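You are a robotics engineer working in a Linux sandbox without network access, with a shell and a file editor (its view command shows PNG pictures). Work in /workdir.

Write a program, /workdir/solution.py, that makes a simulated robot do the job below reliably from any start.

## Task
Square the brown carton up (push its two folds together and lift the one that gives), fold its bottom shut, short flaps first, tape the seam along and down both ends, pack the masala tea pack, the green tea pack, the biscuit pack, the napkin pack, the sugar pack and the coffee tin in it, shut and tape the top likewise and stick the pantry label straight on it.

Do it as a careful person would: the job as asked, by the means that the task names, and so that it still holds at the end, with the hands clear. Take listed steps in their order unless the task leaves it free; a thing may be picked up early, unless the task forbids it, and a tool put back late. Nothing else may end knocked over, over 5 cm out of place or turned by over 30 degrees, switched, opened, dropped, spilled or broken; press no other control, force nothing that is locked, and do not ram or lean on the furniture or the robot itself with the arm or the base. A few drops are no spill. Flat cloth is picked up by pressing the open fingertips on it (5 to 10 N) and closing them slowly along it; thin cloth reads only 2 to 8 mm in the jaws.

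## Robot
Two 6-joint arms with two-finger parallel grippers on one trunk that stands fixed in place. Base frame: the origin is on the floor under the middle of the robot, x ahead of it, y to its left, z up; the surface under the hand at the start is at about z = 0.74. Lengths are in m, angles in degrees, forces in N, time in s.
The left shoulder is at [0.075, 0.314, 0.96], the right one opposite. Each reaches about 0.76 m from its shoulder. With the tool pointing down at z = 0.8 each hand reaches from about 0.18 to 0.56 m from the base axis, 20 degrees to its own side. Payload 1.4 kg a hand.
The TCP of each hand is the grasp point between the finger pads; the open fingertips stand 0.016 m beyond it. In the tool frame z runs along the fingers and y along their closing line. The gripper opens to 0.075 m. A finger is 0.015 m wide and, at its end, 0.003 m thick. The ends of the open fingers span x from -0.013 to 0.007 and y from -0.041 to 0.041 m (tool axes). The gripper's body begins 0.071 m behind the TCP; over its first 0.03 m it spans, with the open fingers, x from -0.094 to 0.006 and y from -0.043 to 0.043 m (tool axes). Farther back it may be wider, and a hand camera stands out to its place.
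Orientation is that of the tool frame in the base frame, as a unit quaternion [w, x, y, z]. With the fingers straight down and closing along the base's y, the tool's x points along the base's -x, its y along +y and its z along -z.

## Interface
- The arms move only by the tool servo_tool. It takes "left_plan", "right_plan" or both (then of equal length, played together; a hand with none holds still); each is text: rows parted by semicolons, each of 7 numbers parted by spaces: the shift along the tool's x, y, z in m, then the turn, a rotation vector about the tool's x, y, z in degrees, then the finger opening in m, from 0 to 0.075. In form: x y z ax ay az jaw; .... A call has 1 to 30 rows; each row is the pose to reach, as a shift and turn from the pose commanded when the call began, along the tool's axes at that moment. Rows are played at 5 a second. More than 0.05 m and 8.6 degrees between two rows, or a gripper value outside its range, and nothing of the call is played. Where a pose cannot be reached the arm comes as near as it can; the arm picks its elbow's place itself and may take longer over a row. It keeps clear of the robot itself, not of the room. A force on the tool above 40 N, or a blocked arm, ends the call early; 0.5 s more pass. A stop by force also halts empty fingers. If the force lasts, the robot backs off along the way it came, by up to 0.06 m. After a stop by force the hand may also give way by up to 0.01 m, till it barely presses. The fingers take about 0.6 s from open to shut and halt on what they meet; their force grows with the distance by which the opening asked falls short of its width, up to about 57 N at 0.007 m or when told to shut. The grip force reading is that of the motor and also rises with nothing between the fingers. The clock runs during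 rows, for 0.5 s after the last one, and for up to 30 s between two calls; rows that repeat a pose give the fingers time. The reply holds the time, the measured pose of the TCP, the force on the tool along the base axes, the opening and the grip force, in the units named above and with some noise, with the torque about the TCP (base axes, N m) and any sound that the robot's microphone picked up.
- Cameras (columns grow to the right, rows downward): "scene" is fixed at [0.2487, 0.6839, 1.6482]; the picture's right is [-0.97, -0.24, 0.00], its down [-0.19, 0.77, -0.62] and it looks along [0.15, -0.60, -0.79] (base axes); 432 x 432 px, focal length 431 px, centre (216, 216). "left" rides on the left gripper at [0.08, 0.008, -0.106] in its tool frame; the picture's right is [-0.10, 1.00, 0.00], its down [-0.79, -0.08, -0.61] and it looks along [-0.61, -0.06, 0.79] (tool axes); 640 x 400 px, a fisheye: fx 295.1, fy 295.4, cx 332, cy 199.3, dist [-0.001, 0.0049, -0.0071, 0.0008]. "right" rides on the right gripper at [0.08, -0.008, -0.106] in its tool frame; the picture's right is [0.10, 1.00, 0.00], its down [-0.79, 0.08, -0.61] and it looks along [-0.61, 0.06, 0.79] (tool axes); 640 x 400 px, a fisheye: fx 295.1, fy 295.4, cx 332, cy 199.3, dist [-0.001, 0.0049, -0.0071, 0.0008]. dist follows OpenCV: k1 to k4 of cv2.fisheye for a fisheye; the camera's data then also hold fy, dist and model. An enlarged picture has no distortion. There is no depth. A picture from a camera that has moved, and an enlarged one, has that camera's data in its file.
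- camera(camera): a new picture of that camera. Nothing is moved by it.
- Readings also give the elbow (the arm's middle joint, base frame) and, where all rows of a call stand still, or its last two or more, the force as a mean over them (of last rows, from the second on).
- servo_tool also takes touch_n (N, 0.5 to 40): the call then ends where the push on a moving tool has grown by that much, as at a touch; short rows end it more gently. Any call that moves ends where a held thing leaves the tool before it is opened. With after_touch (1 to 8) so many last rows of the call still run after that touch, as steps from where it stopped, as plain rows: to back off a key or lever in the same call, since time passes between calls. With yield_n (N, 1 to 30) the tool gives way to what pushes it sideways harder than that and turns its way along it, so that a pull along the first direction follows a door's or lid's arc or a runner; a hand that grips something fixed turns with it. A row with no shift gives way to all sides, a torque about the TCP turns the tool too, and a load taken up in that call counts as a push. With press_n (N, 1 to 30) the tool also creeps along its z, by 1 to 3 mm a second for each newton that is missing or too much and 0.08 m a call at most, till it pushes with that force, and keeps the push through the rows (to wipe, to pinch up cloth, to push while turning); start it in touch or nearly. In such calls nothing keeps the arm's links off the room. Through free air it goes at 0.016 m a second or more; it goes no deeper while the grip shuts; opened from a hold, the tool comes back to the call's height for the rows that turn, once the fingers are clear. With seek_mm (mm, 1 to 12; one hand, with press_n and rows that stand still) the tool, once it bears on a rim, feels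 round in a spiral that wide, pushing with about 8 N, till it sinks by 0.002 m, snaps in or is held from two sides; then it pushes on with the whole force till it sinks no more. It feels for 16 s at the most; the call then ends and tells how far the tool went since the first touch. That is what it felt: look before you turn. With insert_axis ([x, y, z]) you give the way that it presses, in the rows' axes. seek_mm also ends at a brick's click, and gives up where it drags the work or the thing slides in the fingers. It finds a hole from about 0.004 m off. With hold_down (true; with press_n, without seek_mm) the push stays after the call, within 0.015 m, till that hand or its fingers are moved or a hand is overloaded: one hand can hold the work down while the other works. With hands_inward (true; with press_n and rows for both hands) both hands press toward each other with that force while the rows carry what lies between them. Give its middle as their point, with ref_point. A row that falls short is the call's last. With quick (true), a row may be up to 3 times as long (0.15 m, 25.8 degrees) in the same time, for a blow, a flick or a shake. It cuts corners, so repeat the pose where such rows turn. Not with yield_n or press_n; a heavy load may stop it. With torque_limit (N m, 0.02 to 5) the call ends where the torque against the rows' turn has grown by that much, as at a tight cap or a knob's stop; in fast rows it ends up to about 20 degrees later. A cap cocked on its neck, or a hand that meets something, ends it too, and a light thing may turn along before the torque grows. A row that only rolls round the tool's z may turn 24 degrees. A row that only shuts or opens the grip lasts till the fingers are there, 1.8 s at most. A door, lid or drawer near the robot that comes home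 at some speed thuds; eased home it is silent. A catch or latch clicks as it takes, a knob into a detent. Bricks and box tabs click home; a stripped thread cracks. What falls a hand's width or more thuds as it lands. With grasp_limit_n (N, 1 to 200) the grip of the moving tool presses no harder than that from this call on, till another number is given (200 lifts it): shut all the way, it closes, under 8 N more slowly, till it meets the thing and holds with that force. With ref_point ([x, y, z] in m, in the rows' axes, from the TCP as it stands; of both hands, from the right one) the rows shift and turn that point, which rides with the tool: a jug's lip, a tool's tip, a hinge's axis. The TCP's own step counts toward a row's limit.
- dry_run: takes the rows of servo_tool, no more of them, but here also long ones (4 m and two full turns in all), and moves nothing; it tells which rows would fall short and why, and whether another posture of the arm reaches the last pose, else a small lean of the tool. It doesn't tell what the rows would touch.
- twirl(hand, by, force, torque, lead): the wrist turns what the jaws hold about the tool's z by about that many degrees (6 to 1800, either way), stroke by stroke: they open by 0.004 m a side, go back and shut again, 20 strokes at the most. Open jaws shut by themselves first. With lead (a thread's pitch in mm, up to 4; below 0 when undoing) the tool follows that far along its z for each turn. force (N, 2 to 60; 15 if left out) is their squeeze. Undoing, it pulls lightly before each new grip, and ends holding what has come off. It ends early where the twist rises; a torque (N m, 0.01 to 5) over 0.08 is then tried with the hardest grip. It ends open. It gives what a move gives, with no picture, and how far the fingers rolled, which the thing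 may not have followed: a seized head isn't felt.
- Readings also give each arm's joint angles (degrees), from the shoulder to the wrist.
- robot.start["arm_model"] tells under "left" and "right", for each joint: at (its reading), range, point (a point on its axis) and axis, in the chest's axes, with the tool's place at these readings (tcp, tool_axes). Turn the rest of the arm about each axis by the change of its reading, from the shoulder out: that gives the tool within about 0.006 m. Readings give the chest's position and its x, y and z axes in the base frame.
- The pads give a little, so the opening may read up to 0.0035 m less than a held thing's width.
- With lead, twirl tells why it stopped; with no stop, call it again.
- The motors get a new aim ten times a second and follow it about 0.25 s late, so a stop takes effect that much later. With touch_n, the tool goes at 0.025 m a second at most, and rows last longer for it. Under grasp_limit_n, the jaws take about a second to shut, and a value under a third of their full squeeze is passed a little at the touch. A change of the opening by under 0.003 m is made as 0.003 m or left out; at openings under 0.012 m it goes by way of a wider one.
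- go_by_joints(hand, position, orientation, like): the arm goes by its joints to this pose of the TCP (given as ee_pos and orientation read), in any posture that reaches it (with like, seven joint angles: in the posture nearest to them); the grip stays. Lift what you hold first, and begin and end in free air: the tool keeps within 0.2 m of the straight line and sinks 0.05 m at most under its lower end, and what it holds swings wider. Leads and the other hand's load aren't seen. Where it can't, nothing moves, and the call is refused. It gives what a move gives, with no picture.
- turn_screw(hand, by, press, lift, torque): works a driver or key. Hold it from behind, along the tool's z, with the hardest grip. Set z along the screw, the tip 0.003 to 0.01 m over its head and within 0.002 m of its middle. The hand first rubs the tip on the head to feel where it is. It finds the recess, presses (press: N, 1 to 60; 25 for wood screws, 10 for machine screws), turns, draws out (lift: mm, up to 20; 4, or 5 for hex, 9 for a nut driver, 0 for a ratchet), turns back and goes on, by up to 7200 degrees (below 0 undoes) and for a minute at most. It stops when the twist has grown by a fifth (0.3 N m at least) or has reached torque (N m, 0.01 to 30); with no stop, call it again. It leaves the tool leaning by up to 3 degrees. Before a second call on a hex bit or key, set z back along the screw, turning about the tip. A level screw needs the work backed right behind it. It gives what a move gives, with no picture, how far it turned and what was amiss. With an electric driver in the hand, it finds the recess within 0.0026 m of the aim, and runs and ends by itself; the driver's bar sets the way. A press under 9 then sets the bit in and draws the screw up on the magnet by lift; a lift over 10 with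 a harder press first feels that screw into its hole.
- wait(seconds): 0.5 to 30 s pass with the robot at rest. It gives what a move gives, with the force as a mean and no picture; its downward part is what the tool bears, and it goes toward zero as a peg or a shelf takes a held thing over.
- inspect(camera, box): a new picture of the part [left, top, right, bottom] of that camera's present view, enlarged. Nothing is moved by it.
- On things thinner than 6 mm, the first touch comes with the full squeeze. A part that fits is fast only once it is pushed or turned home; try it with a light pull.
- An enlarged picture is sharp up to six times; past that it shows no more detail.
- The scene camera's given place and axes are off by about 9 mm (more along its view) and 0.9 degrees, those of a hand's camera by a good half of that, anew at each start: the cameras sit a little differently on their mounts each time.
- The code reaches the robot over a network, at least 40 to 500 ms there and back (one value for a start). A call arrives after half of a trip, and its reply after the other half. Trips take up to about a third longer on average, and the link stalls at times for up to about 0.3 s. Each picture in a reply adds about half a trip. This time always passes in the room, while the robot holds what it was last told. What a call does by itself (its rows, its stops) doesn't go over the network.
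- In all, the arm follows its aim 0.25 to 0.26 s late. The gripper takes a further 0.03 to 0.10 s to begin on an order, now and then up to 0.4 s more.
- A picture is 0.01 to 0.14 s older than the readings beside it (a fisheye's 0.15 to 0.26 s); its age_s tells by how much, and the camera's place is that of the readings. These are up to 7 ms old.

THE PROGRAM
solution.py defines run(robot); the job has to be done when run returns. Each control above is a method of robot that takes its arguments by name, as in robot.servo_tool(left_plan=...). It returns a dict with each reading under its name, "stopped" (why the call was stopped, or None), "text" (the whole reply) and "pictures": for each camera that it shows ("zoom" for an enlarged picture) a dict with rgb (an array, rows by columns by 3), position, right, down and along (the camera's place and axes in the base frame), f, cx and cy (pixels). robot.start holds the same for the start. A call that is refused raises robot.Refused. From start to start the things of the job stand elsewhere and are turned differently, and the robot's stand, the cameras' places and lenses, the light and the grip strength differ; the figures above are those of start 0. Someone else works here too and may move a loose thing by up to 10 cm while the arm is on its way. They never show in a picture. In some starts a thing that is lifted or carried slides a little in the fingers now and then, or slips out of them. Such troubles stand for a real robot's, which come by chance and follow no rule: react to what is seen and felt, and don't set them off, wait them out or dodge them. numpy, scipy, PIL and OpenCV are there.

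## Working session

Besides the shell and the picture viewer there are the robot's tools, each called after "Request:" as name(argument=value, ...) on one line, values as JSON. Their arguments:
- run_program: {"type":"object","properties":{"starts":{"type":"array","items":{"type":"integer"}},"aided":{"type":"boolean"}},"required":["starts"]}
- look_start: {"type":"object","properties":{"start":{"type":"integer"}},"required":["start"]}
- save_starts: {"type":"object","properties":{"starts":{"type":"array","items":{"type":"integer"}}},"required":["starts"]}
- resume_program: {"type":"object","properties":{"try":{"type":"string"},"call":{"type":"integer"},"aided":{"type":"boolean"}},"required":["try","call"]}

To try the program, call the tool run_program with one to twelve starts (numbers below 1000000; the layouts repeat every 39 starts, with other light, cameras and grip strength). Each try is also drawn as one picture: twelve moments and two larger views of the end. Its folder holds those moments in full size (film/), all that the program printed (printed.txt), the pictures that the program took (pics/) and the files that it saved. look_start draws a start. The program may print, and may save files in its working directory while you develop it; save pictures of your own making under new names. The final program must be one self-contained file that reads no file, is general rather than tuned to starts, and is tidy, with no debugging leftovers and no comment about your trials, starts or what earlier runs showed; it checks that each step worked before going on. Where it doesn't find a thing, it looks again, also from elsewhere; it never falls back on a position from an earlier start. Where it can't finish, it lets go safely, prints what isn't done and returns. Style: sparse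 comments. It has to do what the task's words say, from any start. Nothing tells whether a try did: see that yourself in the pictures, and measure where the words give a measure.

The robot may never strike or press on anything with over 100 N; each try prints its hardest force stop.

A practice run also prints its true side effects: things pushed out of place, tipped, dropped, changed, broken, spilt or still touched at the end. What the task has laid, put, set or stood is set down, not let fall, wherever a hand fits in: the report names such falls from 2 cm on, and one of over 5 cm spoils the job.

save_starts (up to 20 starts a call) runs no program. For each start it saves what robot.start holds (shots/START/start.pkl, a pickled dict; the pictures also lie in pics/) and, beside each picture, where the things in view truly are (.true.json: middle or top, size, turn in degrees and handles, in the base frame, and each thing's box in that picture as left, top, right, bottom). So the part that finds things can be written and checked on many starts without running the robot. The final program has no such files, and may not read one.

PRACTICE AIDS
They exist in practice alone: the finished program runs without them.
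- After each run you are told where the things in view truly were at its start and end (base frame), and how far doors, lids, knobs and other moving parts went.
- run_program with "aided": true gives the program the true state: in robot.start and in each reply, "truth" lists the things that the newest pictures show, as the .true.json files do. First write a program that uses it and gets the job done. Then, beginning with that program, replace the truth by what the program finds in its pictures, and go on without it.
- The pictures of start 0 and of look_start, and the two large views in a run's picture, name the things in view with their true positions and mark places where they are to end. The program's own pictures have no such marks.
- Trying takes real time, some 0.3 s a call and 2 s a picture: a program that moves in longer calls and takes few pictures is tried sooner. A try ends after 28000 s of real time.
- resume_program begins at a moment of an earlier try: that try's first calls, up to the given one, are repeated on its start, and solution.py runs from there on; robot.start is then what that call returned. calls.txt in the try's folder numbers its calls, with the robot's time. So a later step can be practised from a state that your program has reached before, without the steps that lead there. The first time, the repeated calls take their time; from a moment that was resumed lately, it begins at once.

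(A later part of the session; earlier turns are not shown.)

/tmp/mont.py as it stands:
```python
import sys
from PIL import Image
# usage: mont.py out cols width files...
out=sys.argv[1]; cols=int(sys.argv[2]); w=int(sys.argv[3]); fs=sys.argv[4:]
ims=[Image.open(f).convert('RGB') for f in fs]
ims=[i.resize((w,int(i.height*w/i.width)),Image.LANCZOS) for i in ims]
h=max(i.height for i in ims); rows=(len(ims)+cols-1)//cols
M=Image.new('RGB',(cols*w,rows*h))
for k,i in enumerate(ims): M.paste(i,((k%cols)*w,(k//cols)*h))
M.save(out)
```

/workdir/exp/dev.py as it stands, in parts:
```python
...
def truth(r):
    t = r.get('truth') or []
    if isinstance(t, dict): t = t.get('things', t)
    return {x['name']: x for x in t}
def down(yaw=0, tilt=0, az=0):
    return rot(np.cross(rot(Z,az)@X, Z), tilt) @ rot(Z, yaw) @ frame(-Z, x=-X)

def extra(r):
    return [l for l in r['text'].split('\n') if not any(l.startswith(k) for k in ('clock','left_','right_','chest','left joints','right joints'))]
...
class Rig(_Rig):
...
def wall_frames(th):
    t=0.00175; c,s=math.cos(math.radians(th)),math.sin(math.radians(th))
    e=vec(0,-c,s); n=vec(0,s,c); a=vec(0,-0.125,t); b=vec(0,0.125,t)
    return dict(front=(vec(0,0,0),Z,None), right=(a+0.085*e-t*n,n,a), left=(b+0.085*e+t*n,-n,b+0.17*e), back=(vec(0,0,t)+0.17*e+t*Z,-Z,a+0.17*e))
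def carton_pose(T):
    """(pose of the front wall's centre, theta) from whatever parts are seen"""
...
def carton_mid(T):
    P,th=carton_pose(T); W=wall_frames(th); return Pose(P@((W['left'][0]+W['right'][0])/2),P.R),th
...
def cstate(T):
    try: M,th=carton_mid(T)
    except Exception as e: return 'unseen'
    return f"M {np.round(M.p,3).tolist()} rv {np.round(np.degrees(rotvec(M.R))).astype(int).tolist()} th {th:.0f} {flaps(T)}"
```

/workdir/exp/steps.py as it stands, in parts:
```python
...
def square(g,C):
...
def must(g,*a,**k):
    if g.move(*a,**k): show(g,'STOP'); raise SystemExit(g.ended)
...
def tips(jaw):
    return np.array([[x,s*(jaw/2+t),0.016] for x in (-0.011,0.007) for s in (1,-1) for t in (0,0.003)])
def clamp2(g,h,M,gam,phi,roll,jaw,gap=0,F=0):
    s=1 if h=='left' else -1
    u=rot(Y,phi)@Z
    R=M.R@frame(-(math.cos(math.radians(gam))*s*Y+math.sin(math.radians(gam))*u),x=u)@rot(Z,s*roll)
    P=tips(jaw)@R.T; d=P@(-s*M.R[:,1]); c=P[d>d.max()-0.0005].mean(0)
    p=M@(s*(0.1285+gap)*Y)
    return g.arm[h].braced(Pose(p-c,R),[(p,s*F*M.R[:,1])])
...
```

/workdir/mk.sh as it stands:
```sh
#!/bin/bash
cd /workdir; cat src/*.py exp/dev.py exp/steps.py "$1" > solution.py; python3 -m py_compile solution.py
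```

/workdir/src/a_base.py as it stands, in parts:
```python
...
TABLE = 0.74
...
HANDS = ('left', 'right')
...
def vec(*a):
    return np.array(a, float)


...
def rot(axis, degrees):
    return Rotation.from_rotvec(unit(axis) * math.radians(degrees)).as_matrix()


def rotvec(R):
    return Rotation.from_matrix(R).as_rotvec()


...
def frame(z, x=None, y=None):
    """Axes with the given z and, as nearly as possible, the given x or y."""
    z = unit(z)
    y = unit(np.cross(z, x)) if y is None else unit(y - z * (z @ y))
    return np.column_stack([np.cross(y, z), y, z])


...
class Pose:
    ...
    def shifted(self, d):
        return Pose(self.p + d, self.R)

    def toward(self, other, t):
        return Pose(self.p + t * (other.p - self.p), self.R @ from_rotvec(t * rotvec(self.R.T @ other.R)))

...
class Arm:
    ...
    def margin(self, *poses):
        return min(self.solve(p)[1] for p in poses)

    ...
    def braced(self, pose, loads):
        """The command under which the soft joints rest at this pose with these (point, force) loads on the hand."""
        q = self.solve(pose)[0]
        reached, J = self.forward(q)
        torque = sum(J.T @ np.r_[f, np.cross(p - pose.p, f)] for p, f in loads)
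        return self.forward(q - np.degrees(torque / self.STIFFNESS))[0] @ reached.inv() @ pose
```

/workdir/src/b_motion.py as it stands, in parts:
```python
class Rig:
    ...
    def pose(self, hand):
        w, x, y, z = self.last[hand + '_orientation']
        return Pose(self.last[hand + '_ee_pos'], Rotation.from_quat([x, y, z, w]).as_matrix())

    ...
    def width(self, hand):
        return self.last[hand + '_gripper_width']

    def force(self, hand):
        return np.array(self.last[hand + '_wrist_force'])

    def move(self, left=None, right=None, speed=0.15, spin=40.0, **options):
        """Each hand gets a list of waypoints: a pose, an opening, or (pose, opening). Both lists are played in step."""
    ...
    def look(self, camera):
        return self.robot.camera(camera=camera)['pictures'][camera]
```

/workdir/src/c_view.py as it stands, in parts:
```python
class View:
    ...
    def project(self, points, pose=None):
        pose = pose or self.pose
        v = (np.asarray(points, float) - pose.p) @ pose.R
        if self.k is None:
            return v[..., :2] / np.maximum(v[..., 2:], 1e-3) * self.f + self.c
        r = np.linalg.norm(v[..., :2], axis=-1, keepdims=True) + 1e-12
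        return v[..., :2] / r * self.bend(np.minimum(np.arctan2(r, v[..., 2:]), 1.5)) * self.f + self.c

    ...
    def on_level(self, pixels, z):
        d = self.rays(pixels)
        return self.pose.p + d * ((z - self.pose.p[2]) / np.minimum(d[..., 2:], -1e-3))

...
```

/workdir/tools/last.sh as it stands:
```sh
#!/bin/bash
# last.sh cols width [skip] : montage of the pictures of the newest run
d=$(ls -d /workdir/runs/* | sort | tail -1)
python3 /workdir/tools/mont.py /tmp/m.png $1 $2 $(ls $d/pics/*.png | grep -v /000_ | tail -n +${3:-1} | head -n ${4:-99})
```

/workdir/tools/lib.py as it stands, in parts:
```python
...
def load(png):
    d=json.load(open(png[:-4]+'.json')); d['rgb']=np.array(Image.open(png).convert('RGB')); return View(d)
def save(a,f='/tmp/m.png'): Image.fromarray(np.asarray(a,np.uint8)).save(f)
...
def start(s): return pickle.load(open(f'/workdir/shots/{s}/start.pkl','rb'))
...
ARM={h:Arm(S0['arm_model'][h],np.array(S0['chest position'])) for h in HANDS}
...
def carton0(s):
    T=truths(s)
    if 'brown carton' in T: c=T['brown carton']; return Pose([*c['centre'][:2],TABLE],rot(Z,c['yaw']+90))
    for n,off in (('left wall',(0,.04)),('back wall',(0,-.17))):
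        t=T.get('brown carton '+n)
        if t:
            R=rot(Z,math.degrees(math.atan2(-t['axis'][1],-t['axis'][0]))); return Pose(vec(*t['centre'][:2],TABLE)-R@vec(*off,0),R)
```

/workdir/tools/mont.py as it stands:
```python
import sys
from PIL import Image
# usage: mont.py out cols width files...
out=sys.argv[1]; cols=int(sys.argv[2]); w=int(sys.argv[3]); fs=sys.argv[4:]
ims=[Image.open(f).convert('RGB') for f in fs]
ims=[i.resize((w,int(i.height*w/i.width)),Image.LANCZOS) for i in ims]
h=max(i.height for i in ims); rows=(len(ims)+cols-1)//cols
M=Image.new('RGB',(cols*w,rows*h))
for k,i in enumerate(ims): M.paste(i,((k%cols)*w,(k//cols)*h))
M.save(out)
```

```bash
cd /workdir; sed -n '/^def run/,$p' runs/026_start3/solution.py; cut -c1-200 runs/026_start3/printed.txt | head -30; tools/last.sh 2 500 2 1; ls runs/034_start3/pics
```

```text
def run(robot):
    g = Rig(robot)
    c = truth(robot.start)['brown carton']
    C = Pose([*c['centre'][:2], TABLE], rot(Z, c['yaw']+90))
    g.look('scene')
    for name,pt in (('card',C@vec(0,-0.17,0.011)),('table',vec(0.5,-0.2,TABLE))):
        for R,jaw in ((down(),0),(down(),0.04),(rot(X,30)@down(),0),(rot(Y,-25)@down(),0),(rot(Y,20)@down(),0)):
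            if name=='table' and (jaw or R[2,2]>-0.99): continue
            P=Pose(pt-0.016*R[:,2],R)
            cmd=lambda d,F: g.arm['right'].braced(P.shifted(d),[(pt+d,F*Z)])
            g.move(right=[(cmd(0.03*Z,0),jaw),cmd(0*Z,0),cmd(0*Z,7)],speed=0.1)
            p0=g.pose('right')@vec(0,0,0.016); c0=np.array(truth(g.last)['brown carton']['centre']); f0=g.force('right')
            g.move(right=cmd(-0.02*X,7),speed=0.03)
            p1=g.pose('right')@vec(0,0,0.016); c1=np.array(truth(g.last)['brown carton']['centre'])
            print(name,np.round(R[:,2],2),jaw,'tip moved',((p1-p0)*1000).round(),'z',round(p0[2]-pt[2],4),'carton',((c1-c0)*1000).round(),f0.round(),g.force('right').round())
            g.move(right=[cmd(0*X,7),cmd(0.03*Z,0)],speed=0.05)
card [ 0.  0. -1.] 0 tip moved [-1.  1.  0.] z -0.0005 carton [0. 0. 0.] [-0.  0.  8.] [ 2. -0.  7.]
card [ 0.  0. -1.] 0.04 tip moved [-1.  1. -0.] z -0.0001 carton [0. 0. 0.] [1. 0. 7.] [ 4. -0.  7.]
card [ 0.    0.5  -0.87] 0 tip moved [-1.  0.  0.] z -0.0016 carton [0. 0. 0.] [1. 0. 7.] [ 2. -1.  6.]
card [ 0.42  0.   -0.91] 0 tip moved [0. 0. 0.] z 0.0002 carton [0. 0. 0.] [-1. -1.  3.] [-0. -0.  2.]
card [-0.34  0.   -0.94] 0 tip moved [-2.  2. -0.] z 0.004 carton [0. 0. 0.] [ 1.  1. 10.] [ 6. -1. 12.]
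table [ 0.  0. -1.] 0 tip moved [-1.  1.  0.] z -0.0011 carton [0. 0. 0.] [ 1.  1. 10.] [ 6. -0.  8.]
017_scene.json
017_scene.png
023_zoom.json
023_zoom.png
030_scene.json
030_scene.png
036_zoom.json
036_zoom.png
042_scene.json
042_scene.png
053_scene.json
053_scene.png
```

```bash
cd /workdir; cat > exp/e12.py <<'EOF'
def run(robot):
    g = Rig(robot)
    c = truth(robot.start)['brown carton']
    C = Pose([*c['centre'][:2], TABLE], rot(Z, c['yaw']+90))
    g.look('scene')
    for name,pt in (('back',C@vec(0.02,-0.17,0.012)),('left',C@vec(0.02,0.0,0.010))):
        for R,d in ((rot(X,30)@down(),X),(rot(X,40)@down(),X),(rot(X,50)@down(),X),(rot(Y,-40)@down(),Y),(rot(Y,-35)@down(90),Y)):
            if name=='left' and R[2,2]<-0.8: continue
            P=tips(0)@R.T; P=Pose(pt-P[P[:,2]<P[:,2].min()+0.0005].mean(0),R)
            cmd=lambda d,F: g.arm['right'].braced(P.shifted(d),[(pt+d,F*Z)])
            if g.arm['right'].margin(cmd(0.03*Z,0),cmd(0*Z,7))<0: print('skip'); continue
            g.move(right=[(cmd(0.03*Z,0),0),cmd(0*Z,0),cmd(0*Z,7)],speed=0.1)
            p0=g.pose('right').p; c0=np.array(truth(g.last)['brown carton']['centre']); f0=g.force('right')
            g.move(right=cmd(-0.03*d,7),speed=0.03)
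            p1=g.pose('right').p; c1=np.array(truth(g.last)['brown carton']['centre'])
            print(name,np.round(R[:,2],2),'at',((p0-P.p)*1000).round(),'moved',((p1-p0)*1000).round(),'carton',((c1-c0)*1000).round(),f0.round(),g.force('right').round())
            g.move(right=[cmd(0*X,7),cmd(0.03*Z,0)],speed=0.05)
EOF
./mk.sh exp/e12.py
```

```text
(no output)
```

Request:
run_program(starts=[3], aided=true)

```text
start 3: the program ran to its end; ended at 57 s after 25 calls; force stops 0; side effects: st carton left is still touched; picture: runs/035_start3/film.png
truly, at the start (base frame, m): brown carton middle [0.328, -0.017, 0.742], turned -93.0 degrees; masala tea pack middle [0.52, 0.28, 0.76], turned -1.0 degrees; brown carton inside top [0.284, -0.015, 0.828], turned -93.0 degrees; green tea pack middle [0.282, 0.382, 0.76], turned -158.0 degrees; biscuit pack middle [0.581, -0.032, 0.755], turned -87.0 degrees; napkin pack middle [0.407, 0.249, 0.753], turned 154.0 degrees; sugar pack middle [0.286, 0.231, 0.757], turned 143.0 degrees; coffee tin middle [0.544, 0.103, 0.76], turned 125.0 degrees; pantry label middle [0.687, -0.228, 0.815], turned -55.0 degrees; brown carton front bottom flap middle [0.235, -0.013, 0.742], turned to 0.0 degrees (shut 90.0, open 0.0); brown carton left bottom flap middle [0.24, 0.027, 0.749], turned to 0.0 degrees (shut 90.0, open 0.0); brown carton left wall middle [0.33, 0.023, 0.749], turned to 2.0 degrees (shut 90.0, open 0.0); brown carton back bottom flap middle [0.227, -0.183, 0.752], turned to 0.0 degrees (shut 90.0, open 0.0); brown carton back wall middle [0.321, -0.187, 0.752], turned to 178.0 degrees (shut 90.0, open 0.0); brown carton left top flap middle [0.42, 0.019, 0.749], turned to 0.0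 degrees (shut 90.0, open 0.0); brown carton front top flap middle [0.422, -0.021, 0.742], turned to 0.0 degrees (shut 90.0, open 0.0)
truly, at the end (base frame, m): brown carton middle [0.312, -0.027, 0.742], turned -99.0 degrees; masala tea pack middle [0.52, 0.28, 0.76], turned -1.0 degrees; brown carton inside top [0.268, -0.02, 0.828], turned -99.0 degrees; green tea pack middle [0.282, 0.382, 0.76], turned -158.0 degrees; biscuit pack middle [0.581, -0.032, 0.755], turned -87.0 degrees; napkin pack middle [0.407, 0.249, 0.753], turned 154.0 degrees; sugar pack middle [0.286, 0.231, 0.757], turned 143.0 degrees; coffee tin middle [0.544, 0.103, 0.76], turned 125.0 degrees; pantry label middle [0.687, -0.228, 0.815], turned -55.0 degrees; brown carton left wall middle [0.318, 0.013, 0.749], turned to 2.0 degrees (shut 90.0, open 0.0); brown carton left top flap middle [0.407, -0.002, 0.748], turned to 0.0 degrees (shut 90.0, open 0.0); brown carton front top flap middle [0.404, -0.042, 0.742], turned to 0.0 degrees (shut 90.0, open 0.0); brown carton left bottom flap middle [0.229, 0.027, 0.749], turned to 0.0 degrees (shut 90.0, open 0.0); brown carton front bottom flap middle [0.219, -0.012, 0.742], turned to 0.1 degrees (shut 90.0, open 0.0); brown carton back wall middle [0.285, -0.195, 0.752], turned to 178.0 degrees (shut 90.0, open 0.0); brown carton back top flap middle [0.377, -0.209, 0.752], turned to 0.0 degrees (shut 90.0, open 0.0)
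truly, parts that move: brown carton front bottom flap turns from 90 (shut) to 0 (open) degrees: 0 at the start, 0 to 0.1 on the way, 0.1 at the end; brown carton left bottom flap turns from 90 (shut) to 0 (open) degrees: 0 at the start, 0 to 0 on the way, 0 at the end; brown carton left wall turns from 90 (shut) to 0 (open) degrees: 2 at the start, 2 to 2 on the way, 2 at the end; brown carton back bottom flap turns from 90 (shut) to 0 (open) degrees: 0 at the start, 0 to 0 on the way, 0 at the end; brown carton back wall turns from 90 (shut) to 0 (open) degrees: 178 at the start, 178 to 178 on the way, 178 at the end; brown carton left top flap turns from 90 (shut) to 0 (open) degrees: 0 at the start, 0 to 0 on the way, 0 at the end; brown carton front top flap turns from 90 (shut) to 0 (open) degrees: 0 at the start, 0 to 0 on the way, 0 at the end; brown carton right wall turns from 90 (shut) to 0 (open) degrees: 2 at the start, 2 to 2 on the way, 2 at the end
back [ 0.    0.5  -0.87] at [ 1. -4. -4.] moved [-9.  1.  0.] carton [-1. -1.  0.] [-1.  1.  6.] [2. 0. 3.]
back [ 0.    0.64 -0.77] at [-1. -3. -4.] moved [-9. -1. -0.] carton [-2.  0.  0.] [0. 1. 5.] [4. 1. 5.]
back [ 0.    0.77 -0.64] at [-1. -3. -4.] moved [-10.   0.   1.] carton [-1.  0.  0.] [-3.  2.  8.] [ 4. -1.  4.]
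back [ 0.64  0.   -0.77] at [-8. -4. -5.] moved [ 0. -0. -0.] carton [0. 0. 1.] [ 1. -1.  2.] [-0. -1.  3.]
back [ 0.57  0.   -0.82] at [-10.  -3.  -5.] moved [  6. -13.  -1.] carton [ 2. -9.  0.] [0. 0. 7.] [-0.  4.  6.]
left [ 0.    0.64 -0.77] at [-9. -3. -5.] moved [-10.   2.   0.] carton [-7.  1.  0.] [-2.  0.  8.] [ 4. -0.  6.]
left [ 0.    0.77 -0.64] at [-8. -3. -6.] moved [-11.   1.   0.] carton [-8.  1.  0.] [ 0. -1.  9.] [4. 1. 5.]
left [ 0.64  0.   -0.77] at [-10.  -2.  -2.] moved [ 2. -2.  0.] carton [0. 0. 0.] [-0. -2.  9.] [-1.  1.  9.]
```

View /workdir/runs/034_start3/pics/023_zoom.png

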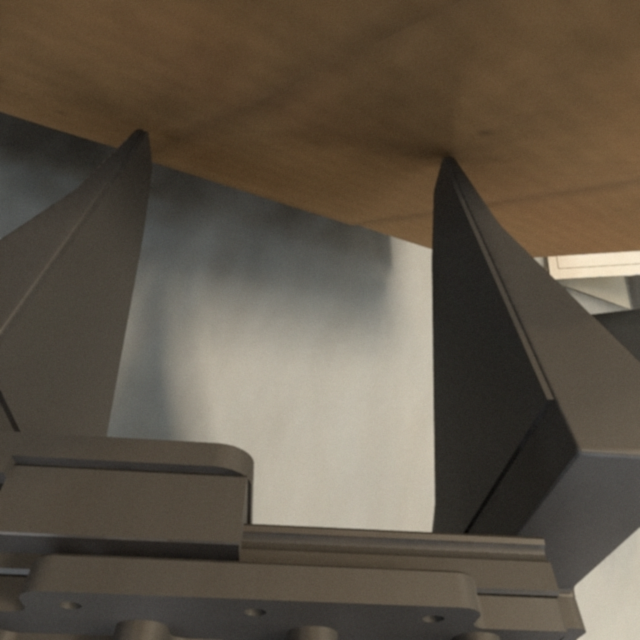

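```bash
cd /workdir
cat > exp/e13.py <<'EOF'
def run(robot):
    g = Rig(robot)
    both=lambda f,**k: g.move(**{h:f(h) for h in HANDS},**k)
    M,th=carton_mid(truth(robot.camera(camera='scene'))); M=M.shifted(0.01*Z)
    def rp(tag):
        T=truth(g.last); N,th=carton_mid(T)
        print(tag,*[f"{np.round(1000*(g.pose(h).p-ref[h])).astype(int).tolist()} F{np.round(g.force(h)).astype(int).tolist()}" for h in HANDS],'C',np.round(1000*(N.p-M.p)).astype(int).tolist(),np.round(np.degrees(rotvec(N.R))).astype(int).tolist(),round(th))
    for gam,phi,roll,gap in ((40,-20,0,-0.025),(50,-10,90,-0.035),(40,-20,0,None)):
        c=lambda h,dz=0,gap=0,F=0,dx=0: clamp2(g,h,M.shifted(dz*Z+dx*X),gam,phi,roll,0,gap,F)
        print('##',gam,phi,[round(g.arm[h].margin(c(h,0,0))) for h in HANDS])
        ref={h:c(h).p for h in HANDS}
        both(lambda h:[(c(h,0.08,0.06),0),c(h,0,0.02)])
        if gap:
            both(lambda h:[c(h),c(h,0,gap)],speed=0.03); rp('c')
            both(lambda h:[c(h,0.02,gap)],speed=0.02); rp('up2')
            both(lambda h:[c(h,0.05,gap)],speed=0.02); rp('up5')
            both(lambda h:[c(h,0,gap),c(h),c(h,0,0.03),c(h,0.03,0.04)],speed=0.08)
        else:
            both(lambda h:[c(h,0,0.003)],speed=0.05)
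            both(lambda h:[c(h,0,0.003)]*12,press_n=6,hands_inward=True); rp('c'); print(extra(g.last)[:3])
            both(lambda h:[c(h,0.05,0.003)],speed=0.02,press_n=6,hands_inward=True); rp('up5'); print(extra(g.last)[:3])
        M,th=carton_mid(truth(robot.camera(camera='scene'))); M=M.shifted(0.01*Z)
EOF
./mk.sh exp/e13.py
```

```text
(no output)
```

Request:
resume_program(try="020_start3", call=11, aided=true)

```text
start 3: the program ran to its end; ended at 61 s after 18 calls; force stops 0; side effects: st carton back is still touched; picture: runs/036_start3/film.png
truly, at the start (base frame, m): brown carton middle [0.328, -0.017, 0.742], turned -93.0 degrees; masala tea pack middle [0.52, 0.28, 0.76], turned -1.0 degrees; brown carton inside top [0.284, -0.015, 0.828], turned -93.0 degrees; green tea pack middle [0.282, 0.382, 0.76], turned -158.0 degrees; biscuit pack middle [0.581, -0.032, 0.755], turned -87.0 degrees; napkin pack middle [0.407, 0.249, 0.753], turned 154.0 degrees; sugar pack middle [0.286, 0.231, 0.757], turned 143.0 degrees; coffee tin middle [0.544, 0.103, 0.76], turned 125.0 degrees; pantry label middle [0.687, -0.228, 0.815], turned -55.0 degrees; brown carton front bottom flap middle [0.235, -0.013, 0.742], turned to 0.0 degrees (shut 90.0, open 0.0); brown carton left bottom flap middle [0.24, 0.027, 0.749], turned to 0.0 degrees (shut 90.0, open 0.0); brown carton left wall middle [0.33, 0.023, 0.749], turned to 2.0 degrees (shut 90.0, open 0.0); brown carton back bottom flap middle [0.227, -0.183, 0.752], turned to 0.0 degrees (shut 90.0, open 0.0); brown carton back wall middle [0.321, -0.187, 0.752], turned to 178.0 degrees (shut 90.0, open 0.0); brown carton left top flap middle [0.42, 0.019, 0.749], turned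 to 0.0 degrees (shut 90.0, open 0.0); brown carton front top flap middle [0.422, -0.021, 0.742], turned to 0.0 degrees (shut 90.0, open 0.0)
truly, at the end (base frame, m): masala tea pack middle [0.526, 0.299, 0.76], turned -22.0 degrees; brown carton inside top [0.3, 0.176, 0.828], turned -95.0 degrees; green tea pack middle [0.282, 0.382, 0.76], turned -158.0 degrees; biscuit pack middle [0.581, -0.032, 0.755], turned -87.0 degrees; napkin pack middle [0.413, 0.318, 0.753], turned 175.0 degrees; sugar pack middle [0.287, 0.326, 0.757], turned 179.0 degrees; coffee tin middle [0.544, 0.103, 0.76], turned 125.0 degrees; pantry label middle [0.687, -0.228, 0.815], turned -55.0 degrees; brown carton left wall middle [0.348, 0.215, 0.764], turned to 12.2 degrees (shut 90.0, open 0.0); brown carton right wall middle [0.328, -0.036, 0.76], turned to 12.2 degrees (shut 90.0, open 0.0); brown carton back wall middle [0.331, 0.007, 0.782], turned to 167.8 degrees (shut 90.0, open 0.0); brown carton left bottom flap middle [0.258, 0.222, 0.764], turned to 0.0 degrees (shut 90.0, open 0.0); brown carton left top flap middle [0.437, 0.207, 0.763], turned to 0.7 degrees (shut 90.0, open 0.0); brown carton right bottom flap middle [0.238, -0.028, 0.76], turned to -0.0 degrees (shut 90.0, open 0.0); brown carton right top flap middle [0.417, -0.042, 0.76], turned to -0.0 degrees (shut 90.0, open 0.0); brown carton back bottom flap middle [0.237, 0.014, 0.782], turned to 0.0 degrees (shut 90.0, open 0.0)
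truly, parts that move: brown carton front bottom flap turns from 90 (shut) to 0 (open) degrees: 0 at the start, 0 to 0.1 on the way, 0.1 at the end; brown carton left bottom flap turns from 90 (shut) to 0 (open) degrees: 0 at the start, 0 to 0 on the way, 0 at the end; brown carton left wall turns from 90 (shut) to 0 (open) degrees: 2 at the start, 2 to 74.5 on the way, 12.2 at the end; brown carton back bottom flap turns from 90 (shut) to 0 (open) degrees: 0 at the start, 0 to 0 on the way, 0 at the end; brown carton back wall turns from 90 (shut) to 0 (open) degrees: 178 at the start, 105.5 to 178 on the way, 167.8 at the end; brown carton left top flap turns from 90 (shut) to 0 (open) degrees: 0 at the start, 0 to 0.7 on the way, 0.7 at the end; brown carton front top flap turns from 90 (shut) to 0 (open) degrees: 0 at the start, 0 to 0 on the way, 0 at the end; brown carton right wall turns from 90 (shut) to 0 (open) degrees: 74.5 at the start, 12.1 to 74.5 on the way, 12.2 at the end
## 40 -20 [18, 27]
c [1, -21, 0] F[0, 2, 1] [1, 22, -4] F[0, -2, 0] C [-2, -5, 13] [-14, 0, -2] 48
up2 [-1, -22, 15] F[1, 1, -5] [0, 22, 14] F[0, -1, -1] C [-4, 1, 18] [-16, 0, -3] 48
up5 [0, -23, 46] F[-1, 0, -3] [0, 23, 45] F[0, -2, -2] C [-4, 13, 22] [-17, 0, -3] 50
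## 50 -10 [44, 37]
c [-2, -31, -1] F[-2, 2, 1] [3, 30, -1] F[1, -1, 1] C [12, 85, -43] [0, 0, -4] 23
up2 [-3, -33, 16] F[0, 0, -1] [1, 33, 16] F[0, 0, -1] C [11, 89, -36] [0, 0, -3] 28
up5 [-2, -33, 46] F[0, 0, -2] [2, 34, 46] F[0, 0, -1] C [11, 89, -36] [0, 0, -3] 28
## 40 -20 [35, 1]
c [2, -3, 0] F[0, 2, 0] [0, 3, -1] F[-3, -2, 2] C [0, 11, -31] [0, 0, -5] 12
['right hand out of reach, approached as far as the arm can: row 4 (row 4: joint 6 at its end (1 is at the shoulder); short by 0.0 m and 0.0 degrees)']
up5 [-1, -8, 2] F[1, 1, -2] [0, 3, 0] F[-2, 1, -1] C [0, 11, -30] [0, 0, -5] 12
['right hand out of reach, approached as far as the arm can: row 1 (row 1: joint 6 at its end (1 is at the shoulder); short by 0.001 m and 0.0 degrees)']
```

```bash
cd /workdir
python3 - <<'EOF'
import sys; sys.path.insert(0,'/workdir/tools')
from lib import *
L=[]
for s in range(39):
    V=load(f'shots/{s}/pics/000_scene.png'); p=V.project(np.array([[0,0,1.0],[0,0,0.8],[0.06,0.3,0.96],[0.06,-0.3,0.96]]))
    L.append((np.abs(p-216).max(),s,np.round(V.pose.p,2).tolist()))
L.sort(); print(L[:6])
ims=[]
for _,s,_ in L[:3]:
    V=load(f'shots/{s}/pics/000_scene.png'); im=V.rgb.copy()
    for p in ([0,0,0.96],[0.06,0,0.96],[0.06,0.3,0.96],[0.06,-0.3,0.96],[0,0,1.2],[0.1,0,0.74]): cv2.circle(im,np.int32(V.project(np.array(p))),2,(255,0,0),-1)
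    ims.append(im)
save(np.hstack(ims))
EOF
```

```text
[(np.float64(147.4412289014532), 22, [-0.03, 1.45, 1.76]), (np.float64(152.74834852789553), 9, [0.07, 0.68, 1.4]), (np.float64(162.36723938674083), 28, [0.29, 0.74, 1.49]), (np.float64(171.872418160137), 18, [-0.15, 1.01, 1.6]), (np.float64(172.56044839110803), 34, [-0.23, -1.28, 1.81]), (np.float64(183.44456713908386), 26, [0.2, -0.57, 1.63])]
```

View /tmp/m.png

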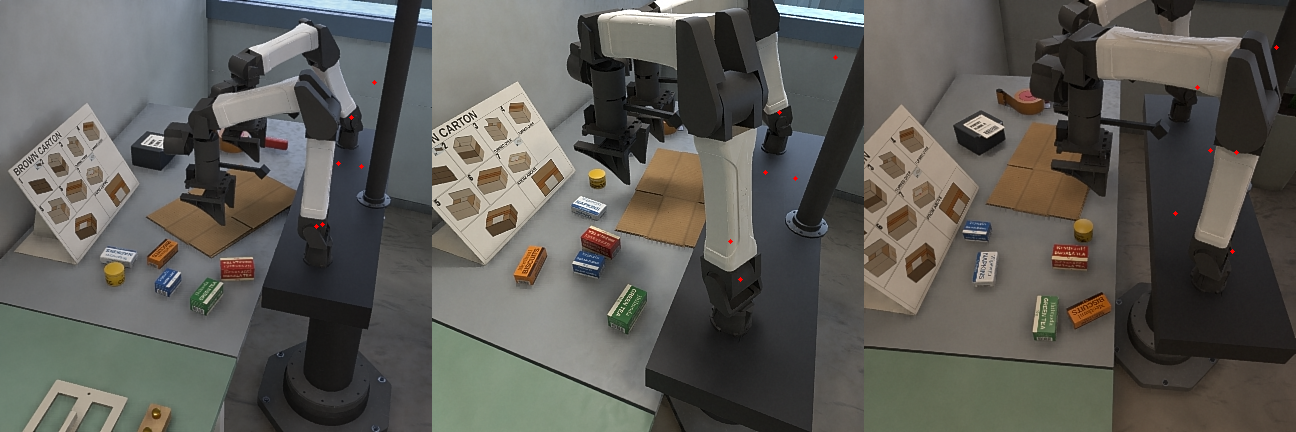

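```bash
cd /workdir; python3 - <<'EOF'
import sys; sys.path.insert(0,'/workdir/tools')
from lib import *
for s,pts,low in ((22,[(263,288),(371,302),(375,131),(372,201)],[(263,313)]),(9,[(645-432,366),(734-432,200),(805-432,234)],[(646-432,386)]),(28,[(1153-864,326),(1140-864,97),(1283-864,340)],[(1152-864,350)])):
    V=load(f'shots/{s}/pics/000_scene.png'); P=V.on_level(np.array(pts,float),0.893); print(s,np.round(P,3).tolist())
    for z in (0.86,0.85,0.84): print('   ',z,np.round(V.on_level(np.array(low,float),z),3).tolist(),end='')
    print()
for s,pts in ((22,[(225,431),(236,357),(300,190)]),(28,[(1113-864,370),(1117-864,100)]),(9,[(660-432,405)])):
    V=load(f'shots/{s}/pics/000_scene.png'); print('table edge',np.round(V.on_level(np.array(pts,float),TABLE),3).tolist())
for s in range(39):
    C=carton0(s); print(s,np.round(C.p[:2],2).tolist(),round(math.degrees(math.atan2(C.R[1,0],C.R[0,0]))),round(min((C@vec(-.1355,y,0))[0] for y in (.125,-.295)),3),end=' | ')
print([np.round(start(s)['chest position'],3).tolist() for s in range(5)])
EOF
```

```text
22 [[0.156, 0.481, 0.893], [-0.074, 0.458, 0.893], [-0.017, -0.369, 0.893], [-0.043, 0.057, 0.893]]
    0.86 [[0.145, 0.523, 0.86]]    0.85 [[0.146, 0.513, 0.85]]    0.84 [[0.148, 0.503, 0.84]]
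9 [[0.16, 0.448, 0.893], [0.111, 0.027, 0.893], [-0.041, 0.084, 0.893]]
    0.86 [[0.154, 0.461, 0.86]]    0.85 [[0.155, 0.457, 0.85]]    0.84 [[0.157, 0.452, 0.84]]
28 [[0.195, 0.424, 0.893], [0.215, -0.349, 0.893], [-0.021, 0.426, 0.893]]
    0.86 [[0.193, 0.452, 0.86]]    0.85 [[0.191, 0.447, 0.85]]    0.84 [[0.19, 0.443, 0.84]]
table edge [[0.164, 0.747, 0.74], [0.194, 0.555, 0.74], [0.183, -0.186, 0.74]]
table edge [[0.253, 0.447, 0.74], [0.286, -0.593, 0.74]]
table edge [[0.138, 0.434, 0.74]]
0 [0.36, -0.03] 15 0.2 | 1 [0.47, -0.02] -1 0.331 | 2 [0.33, -0.12] 0 0.198 | 3 [0.33, -0.02] -3 0.177 | 4 [0.42, -0.1] 20 0.25 | 5 [0.37, -0.04] 8 0.222 | 6 [0.44, 0.0] 0 0.3 | 7 [0.38, -0.1] 17 0.212 | 8 [0.42, -0.11] 8 0.266 | 9 [0.27, -0.06] 4 0.123 | 10 [0.43, 0.03] 6 0.283 | 11 [0.44, -0.06] -8 0.26 | 12 [0.44, -0.03] 0 0.306 | 13 [0.46, -0.08] 6 0.307 | 14 [0.43, -0.15] 0 0.296 | 15 [0.36, 0.03] 9 0.207 | 16 [0.44, -0.1] 22 0.269 | 17 [0.48, -0.12] 0 0.348 | 18 [0.34, -0.06] 9 0.188 | 19 [0.37, -0.12] 2 0.229 | 20 [0.52, -0.09] -4 0.365 | 21 [0.46, -0.21] -2 0.311 | 22 [0.41, 0.06] -28 0.153 | 23 [0.48, -0.02] 0 0.348 | 24 [0.34, -0.02] 18 0.176 | 25 [0.43, -0.05] -2 0.284 | 26 [0.42, -0.09] -1 0.283 | 27 [0.48, -0.15] -4 0.32 | 28 [0.46, -0.08] -9 0.279 | 29 [0.35, -0.1] 7 0.197 | 30 [0.44, -0.06] -1 0.3 | 31 [0.39, -0.09] 13 0.232 | 32 [0.43, -0.13] 21 0.255 | 33 [0.36, -0.0] -6 0.199 | 34 [0.49, -0.15] 13 0.333 | 35 [0.35, -0.12] 10 0.195 | 36 [0.48, -0.02] 0 0.348 | 37 [0.34, -0.04] 13 0.18 | 38 [0.41, -0.08] -5 0.249 | [[-0.0, -0.0, 0.96], [-0.0, 0.0, 0.96], [-0.0, 0.0, 0.96], [0.0, 0.0, 0.96], [0.0, -0.0, 0.96]]
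```

```bash
cd /workdir
cat > exp/e14.py <<'EOF'
def run(robot):
    g = Rig(robot)
    C=carton_pose(truth(robot.start))[0]; C=Pose([*C.p[:2],TABLE],rot(Z,math.degrees(math.atan2(C.R[1,0],C.R[0,0]))))
    square(g,C)
    g.move(left=Pose([0.33,0.2,0.98],down()),right=Pose([0.33,-0.36,0.98],down()))
    print(cstate(truth(robot.camera(camera='scene'))))
EOF
./mk.sh exp/e14.py
```

```text
(no output)
```

Request:
run_program(starts=[26], aided=true)

```text
start 26: the program ran to its end; ended at 49 s after 23 calls; force stops 0; side effects: none; picture: runs/037_start26/film.png
truly, at the start (base frame, m): brown carton middle [0.424, -0.087, 0.742], turned -91.0 degrees; masala tea pack middle [0.293, 0.08, 0.76], turned 8.0 degrees; brown carton inside top [0.38, -0.086, 0.828], turned -91.0 degrees; green tea pack middle [0.352, 0.306, 0.76], turned 34.0 degrees; biscuit pack middle [0.395, 0.134, 0.755], turned -73.0 degrees; napkin pack middle [0.507, 0.179, 0.753], turned -116.0 degrees; sugar pack middle [0.606, -0.123, 0.757], turned -158.0 degrees; coffee tin middle [0.288, 0.172, 0.76], turned 135.0 degrees; pantry label middle [0.734, -0.294, 0.815], turned -113.0 degrees; brown carton right bottom flap middle [0.33, -0.295, 0.745], turned to -0.0 degrees (shut 90.0, open 0.0); brown carton back bottom flap middle [0.327, -0.255, 0.752], turned to 0.0 degrees (shut 90.0, open 0.0); fuse carrier middle [0.293, 0.7, 0.765], turned 180.0 degrees; parts board middle [0.293, 0.7, 0.757], turned -90.0 degrees; brown carton back wall middle [0.421, -0.257, 0.752], turned to 178.0 degrees (shut 90.0, open 0.0); red tape gun middle [0.51, -0.56, 0.769], turned 0.0 degrees; cover plate middle [0.453, 0.695, 0.753], turned -90.0 degrees
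truly, at the end (base frame, m): brown carton middle [0.429, -0.079, 0.742], turned -91.0 degrees; masala tea pack middle [0.29, 0.106, 0.76], turned 13.0 degrees; brown carton inside top [0.384, -0.079, 0.828], turned -91.0 degrees; green tea pack middle [0.352, 0.306, 0.76], turned 34.0 degrees; biscuit pack middle [0.393, 0.136, 0.755], turned -73.0 degrees; napkin pack middle [0.507, 0.179, 0.753], turned -116.0 degrees; sugar pack middle [0.606, -0.123, 0.757], turned -158.0 degrees; coffee tin middle [0.288, 0.172, 0.76], turned 135.0 degrees; pantry label middle [0.734, -0.294, 0.815], turned -113.0 degrees; brown carton right bottom flap middle [0.337, -0.229, 0.825], turned to -0.1 degrees (shut 90.0, open 0.0); brown carton right wall middle [0.427, -0.23, 0.825], turned to 73.7 degrees (shut 90.0, open 0.0); brown carton left bottom flap middle [0.34, 0.024, 0.826], turned to 1.3 degrees (shut 90.0, open 0.0); brown carton back bottom flap middle [0.334, -0.125, 0.909], turned to 0.1 degrees (shut 90.0, open 0.0); brown carton left wall middle [0.43, 0.024, 0.826], turned to 73.7 degrees (shut 90.0, open 0.0); brown carton back wall middle [0.428, -0.127, 0.909], turned to 106.3 degrees (shut 90.0, open 0.0); brown carton right top flap middle [0.517, -0.231, 0.825], turned to -0.1 degrees (shut 90.0, open 0.0)
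truly, parts that move: brown carton right bottom flap turns from 90 (shut) to 0 (open) degrees: -0 at the start, -0.1 to -0 on the way, -0.1 at the end; brown carton back bottom flap turns from 90 (shut) to 0 (open) degrees: 0 at the start, 0 to 0.1 on the way, 0.1 at the end; brown carton back wall turns from 90 (shut) to 0 (open) degrees: 178 at the start, 45 to 178 on the way, 106.3 at the end; brown carton left wall turns from 90 (shut) to 0 (open) degrees: 2 at the start, 2 to 135 on the way, 73.7 at the end; brown carton left bottom flap turns from 90 (shut) to 0 (open) degrees: 0 at the start, 0 to 1.3 on the way, 1.3 at the end; brown carton left top flap turns from 90 (shut) to 0 (open) degrees: 0 at the start, 0 to 0.6 on the way, 0.5 at the end; brown carton back top flap turns from 90 (shut) to 0 (open) degrees: 0 at the start, 0 to 0.1 on the way, 0.1 at the end; brown carton front top flap turns from 90 (shut) to 0 (open) degrees: 0 at the start, 0 to 0 on the way, 0 at the end
z0 0.0008140070549489626 e -0.0014348799046677435 tip [ 0.00546384 -0.28141136  0.01286821] [ 2.4 -4.3  0.2]
pop [-1, 0, 2] [-1, 0, 0] C [0.424, -0.079, 0.742] y-91 t0 bbf=0 bw=178 fbf=0 ftf=0 lbf=0 ltf=0 lw=2 
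[-0.00477368 -0.19932962  0.12319149]
z0 0.0008140070549489626 e 0.003954105347007115 tip [ 0.00180308 -0.28055469  0.00653081] [ 3.1 -5.6 -0.9]
pop [1, 5, 4] [1, -11, 2] C [0.428, -0.065, 0.776] y-90 t15 bbf=0 btf=0 bw=178 lbf=0 ltf=0 lw=2 rbf=-0 
[ 0.00556084 -0.25201537  0.11974264]
z0 0.0008140070549489626 e 0.0024670282710319447 tip [ 0.00152608 -0.27841329  0.01127068] [ 1.5 -5.   1.9]
pop [0, 6, 4] [-2, -5, 0] C [0.427, -0.067, 0.742] y-91 t0 bbf=0 btf=0 bw=138 lbf=0 ltf=0 lw=42 rbf=-0 
[-0.0021708  -0.22532094  0.12004272]
100 [1, 5, 4] [0, -2, 7] C [0.428, -0.069, 0.743] y-91 t1 bbf=0 btf=0 bw=79 lbf=1 ltf=0 lw=101 rbf=-0 
135 [1, 3, -4] [1, -6, 9] C [0.429, -0.079, 0.743] y-91 t0 bbf=0 btf=0 bw=45 lbf=1 ltf=1 lw=135 rbf=-0 
free [0, 1, -1] [-5, 2, -2] C [0.429, -0.079, 0.742] y-91 t0 bbf=0 btf=0 bw=106 lbf=1 ltf=0 lw=74 rw=74 
M [0.429, -0.103, 0.826] rv [0, 0, 0] th 74
```

```bash
cd /workdir; tail -3 runs/037_start26/calls.txt; cat > exp/e15.py <<'EOF'
def flap_grip(K,beta,psi,flip,s=0.055):
    """K: crease frame (x away from the robot, y along the crease); beta: raise of the flap"""
    R=K.R@rot(Y,beta); z=R@rot(Z,psi)@X
    return Pose(K.p-s*R[:,0],frame(z,y=flip*R[:,2]))
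def run(robot):
    g = Rig(robot)
    T=truth(robot.camera(camera='scene')); P,th=carton_pose(T); W=wall_frames(th)
    K0=Pose(P@(W['back'][0]-0.0505*X),rot(Z,math.degrees(math.atan2(P.R[1,0],P.R[0,0]))))
    E=K0@vec(-0.085,0,0); b0=30
    Ka=Pose(E+0.085*(K0.R@rot(Y,b0))[:,0],K0.R)
    top=Pose([K0.p[0]-0.02,K0.p[1],TABLE+0.265],K0.R)
    best=max((g.arm[h].margin(flap_grip(Ka,b0,psi,f,0.11),flap_grip(top,100,psi,f)),h,psi,f) for h in HANDS for psi in (-20,0,20) for f in (1,-1)); print(best)
    _,h,psi,f=best
    G=lambda K,b,s=0.055: flap_grip(K,b,psi,f,s)
    mv=lambda *w,**k: must(g,**{h:list(w)},**k)
    def rp(tag,cam=None):
        T=truth(robot.camera(camera=cam) if cam else g.last); print(tag,np.round(g.force(h),1).tolist(),g.width(h),np.round(1000*(g.pose(h).p-g.cmd[h].p)).tolist(),cstate(T))
    mv((G(Ka,b0,0.12).shifted(0.05*Z),0.06),G(Ka,b0,0.12),G(Ka,b0)); rp('in',h)
    up=Ka.shifted(0.025*Z)
    mv((G(up,b0),0.01),0.0,0.0,grasp_limit_n=25); rp('shut','scene')
    for t in (0.33,0.67,1):
        mv(G(up.toward(top,t),b0+(100-b0)*t),speed=0.08); rp(f'{t}')
    g.look('scene')
    mv(G(top,115)); rp('115')
    mv(G(top.shifted(0.02*Z),115)); rp('115+','scene')
    g.last=robot.wait(seconds=2); rp('wait')
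    mv(G(top.shifted(-0.03*Z),115),speed=0.05); rp('dn')
    mv(G(Pose([top.p[0]+0.04,top.p[1],TABLE+0.20],K0.R),105),speed=0.05); rp('dn')
    mv(G(Pose([top.p[0]+0.06,top.p[1],TABLE+0.186],K0.R),90),speed=0.05); rp('dn')
    mv(0.03,0.03,g.cmd[h].shifted(0.02*Z)); rp('open','scene')
EOF
./mk.sh exp/e15.py
```

```text
21 45.7 s camera
22 48.1 s servo_tool
23 48.4 s camera
```

Request:
resume_program(try="037_start26", call=22, aided=true)

```text
start 26: the program crashed; ended at 53 s after 2 calls; force stops 0; side effects: none; picture: runs/038_start26/film.png
truly, at the start (base frame, m): brown carton middle [0.424, -0.087, 0.742], turned -91.0 degrees; masala tea pack middle [0.293, 0.08, 0.76], turned 8.0 degrees; brown carton inside top [0.38, -0.086, 0.828], turned -91.0 degrees; green tea pack middle [0.352, 0.306, 0.76], turned 34.0 degrees; biscuit pack middle [0.395, 0.134, 0.755], turned -73.0 degrees; napkin pack middle [0.507, 0.179, 0.753], turned -116.0 degrees; sugar pack middle [0.606, -0.123, 0.757], turned -158.0 degrees; coffee tin middle [0.288, 0.172, 0.76], turned 135.0 degrees; pantry label middle [0.734, -0.294, 0.815], turned -113.0 degrees; brown carton right bottom flap middle [0.33, -0.295, 0.745], turned to -0.0 degrees (shut 90.0, open 0.0); brown carton back bottom flap middle [0.327, -0.255, 0.752], turned to 0.0 degrees (shut 90.0, open 0.0); fuse carrier middle [0.293, 0.7, 0.765], turned 180.0 degrees; parts board middle [0.293, 0.7, 0.757], turned -90.0 degrees; brown carton back wall middle [0.421, -0.257, 0.752], turned to 178.0 degrees (shut 90.0, open 0.0); red tape gun middle [0.51, -0.56, 0.769], turned 0.0 degrees; cover plate middle [0.453, 0.695, 0.753], turned -90.0 degrees
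truly, at the end (base frame, m): brown carton middle [0.429, -0.079, 0.742], turned -91.0 degrees; masala tea pack middle [0.29, 0.106, 0.76], turned 13.0 degrees; brown carton inside top [0.384, -0.079, 0.828], turned -91.0 degrees; green tea pack middle [0.352, 0.306, 0.76], turned 34.0 degrees; biscuit pack middle [0.393, 0.136, 0.755], turned -73.0 degrees; napkin pack middle [0.507, 0.179, 0.753], turned -116.0 degrees; sugar pack middle [0.606, -0.123, 0.757], turned -158.0 degrees; coffee tin middle [0.288, 0.172, 0.76], turned 135.0 degrees; pantry label middle [0.734, -0.294, 0.815], turned -113.0 degrees; brown carton back bottom flap middle [0.334, -0.125, 0.909], turned to 0.1 degrees (shut 90.0, open 0.0); brown carton back wall middle [0.428, -0.127, 0.909], turned to 106.3 degrees (shut 90.0, open 0.0); brown carton right bottom flap middle [0.337, -0.229, 0.825], turned to -0.1 degrees (shut 90.0, open 0.0); brown carton left bottom flap middle [0.34, 0.024, 0.826], turned to 1.3 degrees (shut 90.0, open 0.0); brown carton front bottom flap middle [0.335, -0.078, 0.743], turned to 1.2 degrees (shut 90.0, open 0.0); brown carton right wall middle [0.427, -0.23, 0.825], turned to 73.7 degrees (shut 90.0, open 0.0); brown carton left wall middle [0.43, 0.024, 0.826], turned to 73.7 degrees (shut 90.0, open 0.0)
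truly, parts that move: brown carton right bottom flap turns from 90 (shut) to 0 (open) degrees: -0 at the start, -0.1 to -0 on the way, -0.1 at the end; brown carton back bottom flap turns from 90 (shut) to 0 (open) degrees: 0 at the start, 0 to 0.1 on the way, 0.1 at the end; brown carton back wall turns from 90 (shut) to 0 (open) degrees: 178 at the start, 45 to 178 on the way, 106.3 at the end; brown carton left wall turns from 90 (shut) to 0 (open) degrees: 2 at the start, 2 to 135 on the way, 73.7 at the end; brown carton left bottom flap turns from 90 (shut) to 0 (open) degrees: 0 at the start, 0 to 1.3 on the way, 1.3 at the end; brown carton left top flap turns from 90 (shut) to 0 (open) degrees: 0 at the start, 0 to 0.6 on the way, 0.5 at the end; brown carton back top flap turns from 90 (shut) to 0 (open) degrees: 0 at the start, 0 to 0.1 on the way, 0.1 at the end; brown carton front top flap turns from 90 (shut) to 0 (open) degrees: 0 at the start, 0 to 0 on the way, 0 at the end
(np.float64(-7.16468856101055), 'right', 20, 1)
STOP t=52.7 l at [0.328, 0.199, 0.978] off [-2, -1, -2] [-0.0, 0.5, -0.1] F [0, 0, -2] w 0.0 q [18, 13, 91, 77, 90, 18] right hand out of reach, approached as far as the arm can: r
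STOP t=52.7 r at [0.265, -0.124, 0.932] off [0, 0, 0] [0.0, 0.0, 0.0] F [2, -2, -2] w 0.059 q [44, -53, 175, -3, 109, 112] right hand out of reach, approached as far as the arm can: r
right hand out of reach, approached as far as the arm can: row 16 (row 16: joint 3 at its end (1 is at the shoulder); short by 0.022 m and 0.0 degrees)
```

```bash
cd /workdir; python3 - <<'EOF'
import sys; sys.path.insert(0,'/workdir/tools')
from lib import *
print(ARM['left'].lo,ARM['left'].hi,ARM['left'].upper,ARM['left'].fore,ARM['left'].link,ARM['left'].wrist,ARM['left'].crook)
def flap_grip(K,beta,psi,flip,s=0.055):
    R=K.R@rot(Y,beta); z=R@rot(Z,psi)@X
    return Pose(K.p-s*R[:,0],frame(z,y=flip*R[:,2]))
for cx,cy in ((0.43,-0.125),(0.34,-0.07)):
  for h in HANDS:
    for psi in (-25,0,25):
      for f in (1,-1):
        K0=Pose([cx-0.05,cy,0.909]); E=K0@vec(-0.085,0,0)
        out=[]
        for b0 in (30,50):
            Ka=Pose(E+0.085*rot(Y,b0)[:,0]); out.append(round(ARM[h].margin(flap_grip(Ka,b0,psi,f,0.10),flap_grip(Ka,b0,psi,f))))
        print(cx,h,psi,f,out,[round(ARM[h].margin(flap_grip(Pose([0.38,-0.12,TABLE+z]),b,psi,f))) for z,b in ((0.265,60),(0.265,75),(0.265,90),(0.23,90),(0.186,90),(0.186,105))])
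EOF
```

```text
[-148.  -88.    2.  -88.    2. -118.] [173. 118. 175.  88. 178. 118.] 0.26397943101688803 0.25224862735008097 0.07399441031390011 [-4.40000112e-02  1.92032322e-05 -1.66380104e-01] 13.774118297427236
0.43 left -25 1 [44, 62] [32, -15, -69, -44, -16, -70]
0.43 left -25 -1 [-8, -21] [-17, -19, -19, -19, -19, -17]
0.43 left 0 1 [29, 27] [-60, -112, -166, -140, -112, -167]
0.43 left 0 -1 [-40, -40] [-29, -32, -85, -60, -32, -86]
0.43 left 25 1 [-67, -74] [-163, -203, -247, -224, -200, -245]
0.43 left 25 -1 [-47, -61] [-86, -133, -183, -158, -130, -181]
0.43 right -25 1 [-58, -44] [-24, -15, -37, -22, -10, -33]
0.43 right -25 -1 [25, 29] [-1, -17, -41, -28, -14, -39]
0.43 right 0 1 [-12, -12] [-1, 1, -10, -1, 5, -10]
0.43 right 0 -1 [26, 38] [24, 6, -18, -6, 6, -18]
0.43 right 25 1 [-4, 9] [13, 13, 7, 14, 14, 6]
0.43 right 25 -1 [6, 20] [41, 22, 2, 11, 21, 0]
0.34 left -25 1 [35, 53] [32, -15, -69, -44, -16, -70]
0.34 left -25 -1 [-21, -32] [-17, -19, -19, -19, -19, -17]
0.34 left 0 1 [28, 29] [-60, -112, -166, -140, -112, -167]
0.34 left 0 -1 [-58, -55] [-29, -32, -85, -60, -32, -86]
0.34 left 25 1 [-34, -23] [-163, -203, -247, -224, -200, -245]
0.34 left 25 -1 [-30, -51] [-86, -133, -183, -158, -130, -181]
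0.34 right -25 1 [-33, -56] [-24, -15, -37, -22, -10, -33]
0.34 right -25 -1 [4, 10] [-1, -17, -41, -28, -14, -39]
0.34 right 0 1 [-55, -51] [-1, 1, -10, -1, 5, -10]
0.34 right 0 -1 [28, 41] [24, 6, -18, -6, 6, -18]
0.34 right 25 1 [-17, -22] [13, 13, 7, 14, 14, 6]
0.34 right 25 -1 [13, 22] [41, 22, 2, 11, 21, 0]
```

```bash
cd /workdir; python3 - <<'EOF'
import re
s=open('exp/e15.py').read()
s=s.replace("flap_grip(top,100,psi,f)),h","flap_grip(top,80,psi,f)),h").replace("(100-b0)*t","(80-b0)*t").replace("K0.p[0]-0.02,K0.p[1],TABLE+0.265","0.34,K0.p[1],TABLE+0.27")
s=s[:s.index("    mv(G(top,115)); rp('115')")]+'''    mv(G(top,90)); rp('90')
    g.last=robot.wait(seconds=2); rp('wait')
    for dx,z,b in ((0.0,0.25,90),(0.03,0.235,90),(0.06,0.215,85),(0.09,0.186,85)):
        mv(G(Pose([top.p[0]+dx,top.p[1],TABLE+z],K0.R),b),speed=0.05); rp('dn')
    mv(0.03,0.03); rp('open','scene')
'''
open('exp/e15.py','w').write(s)
EOF
./mk.sh exp/e15.py
```

```text
(no output)
```

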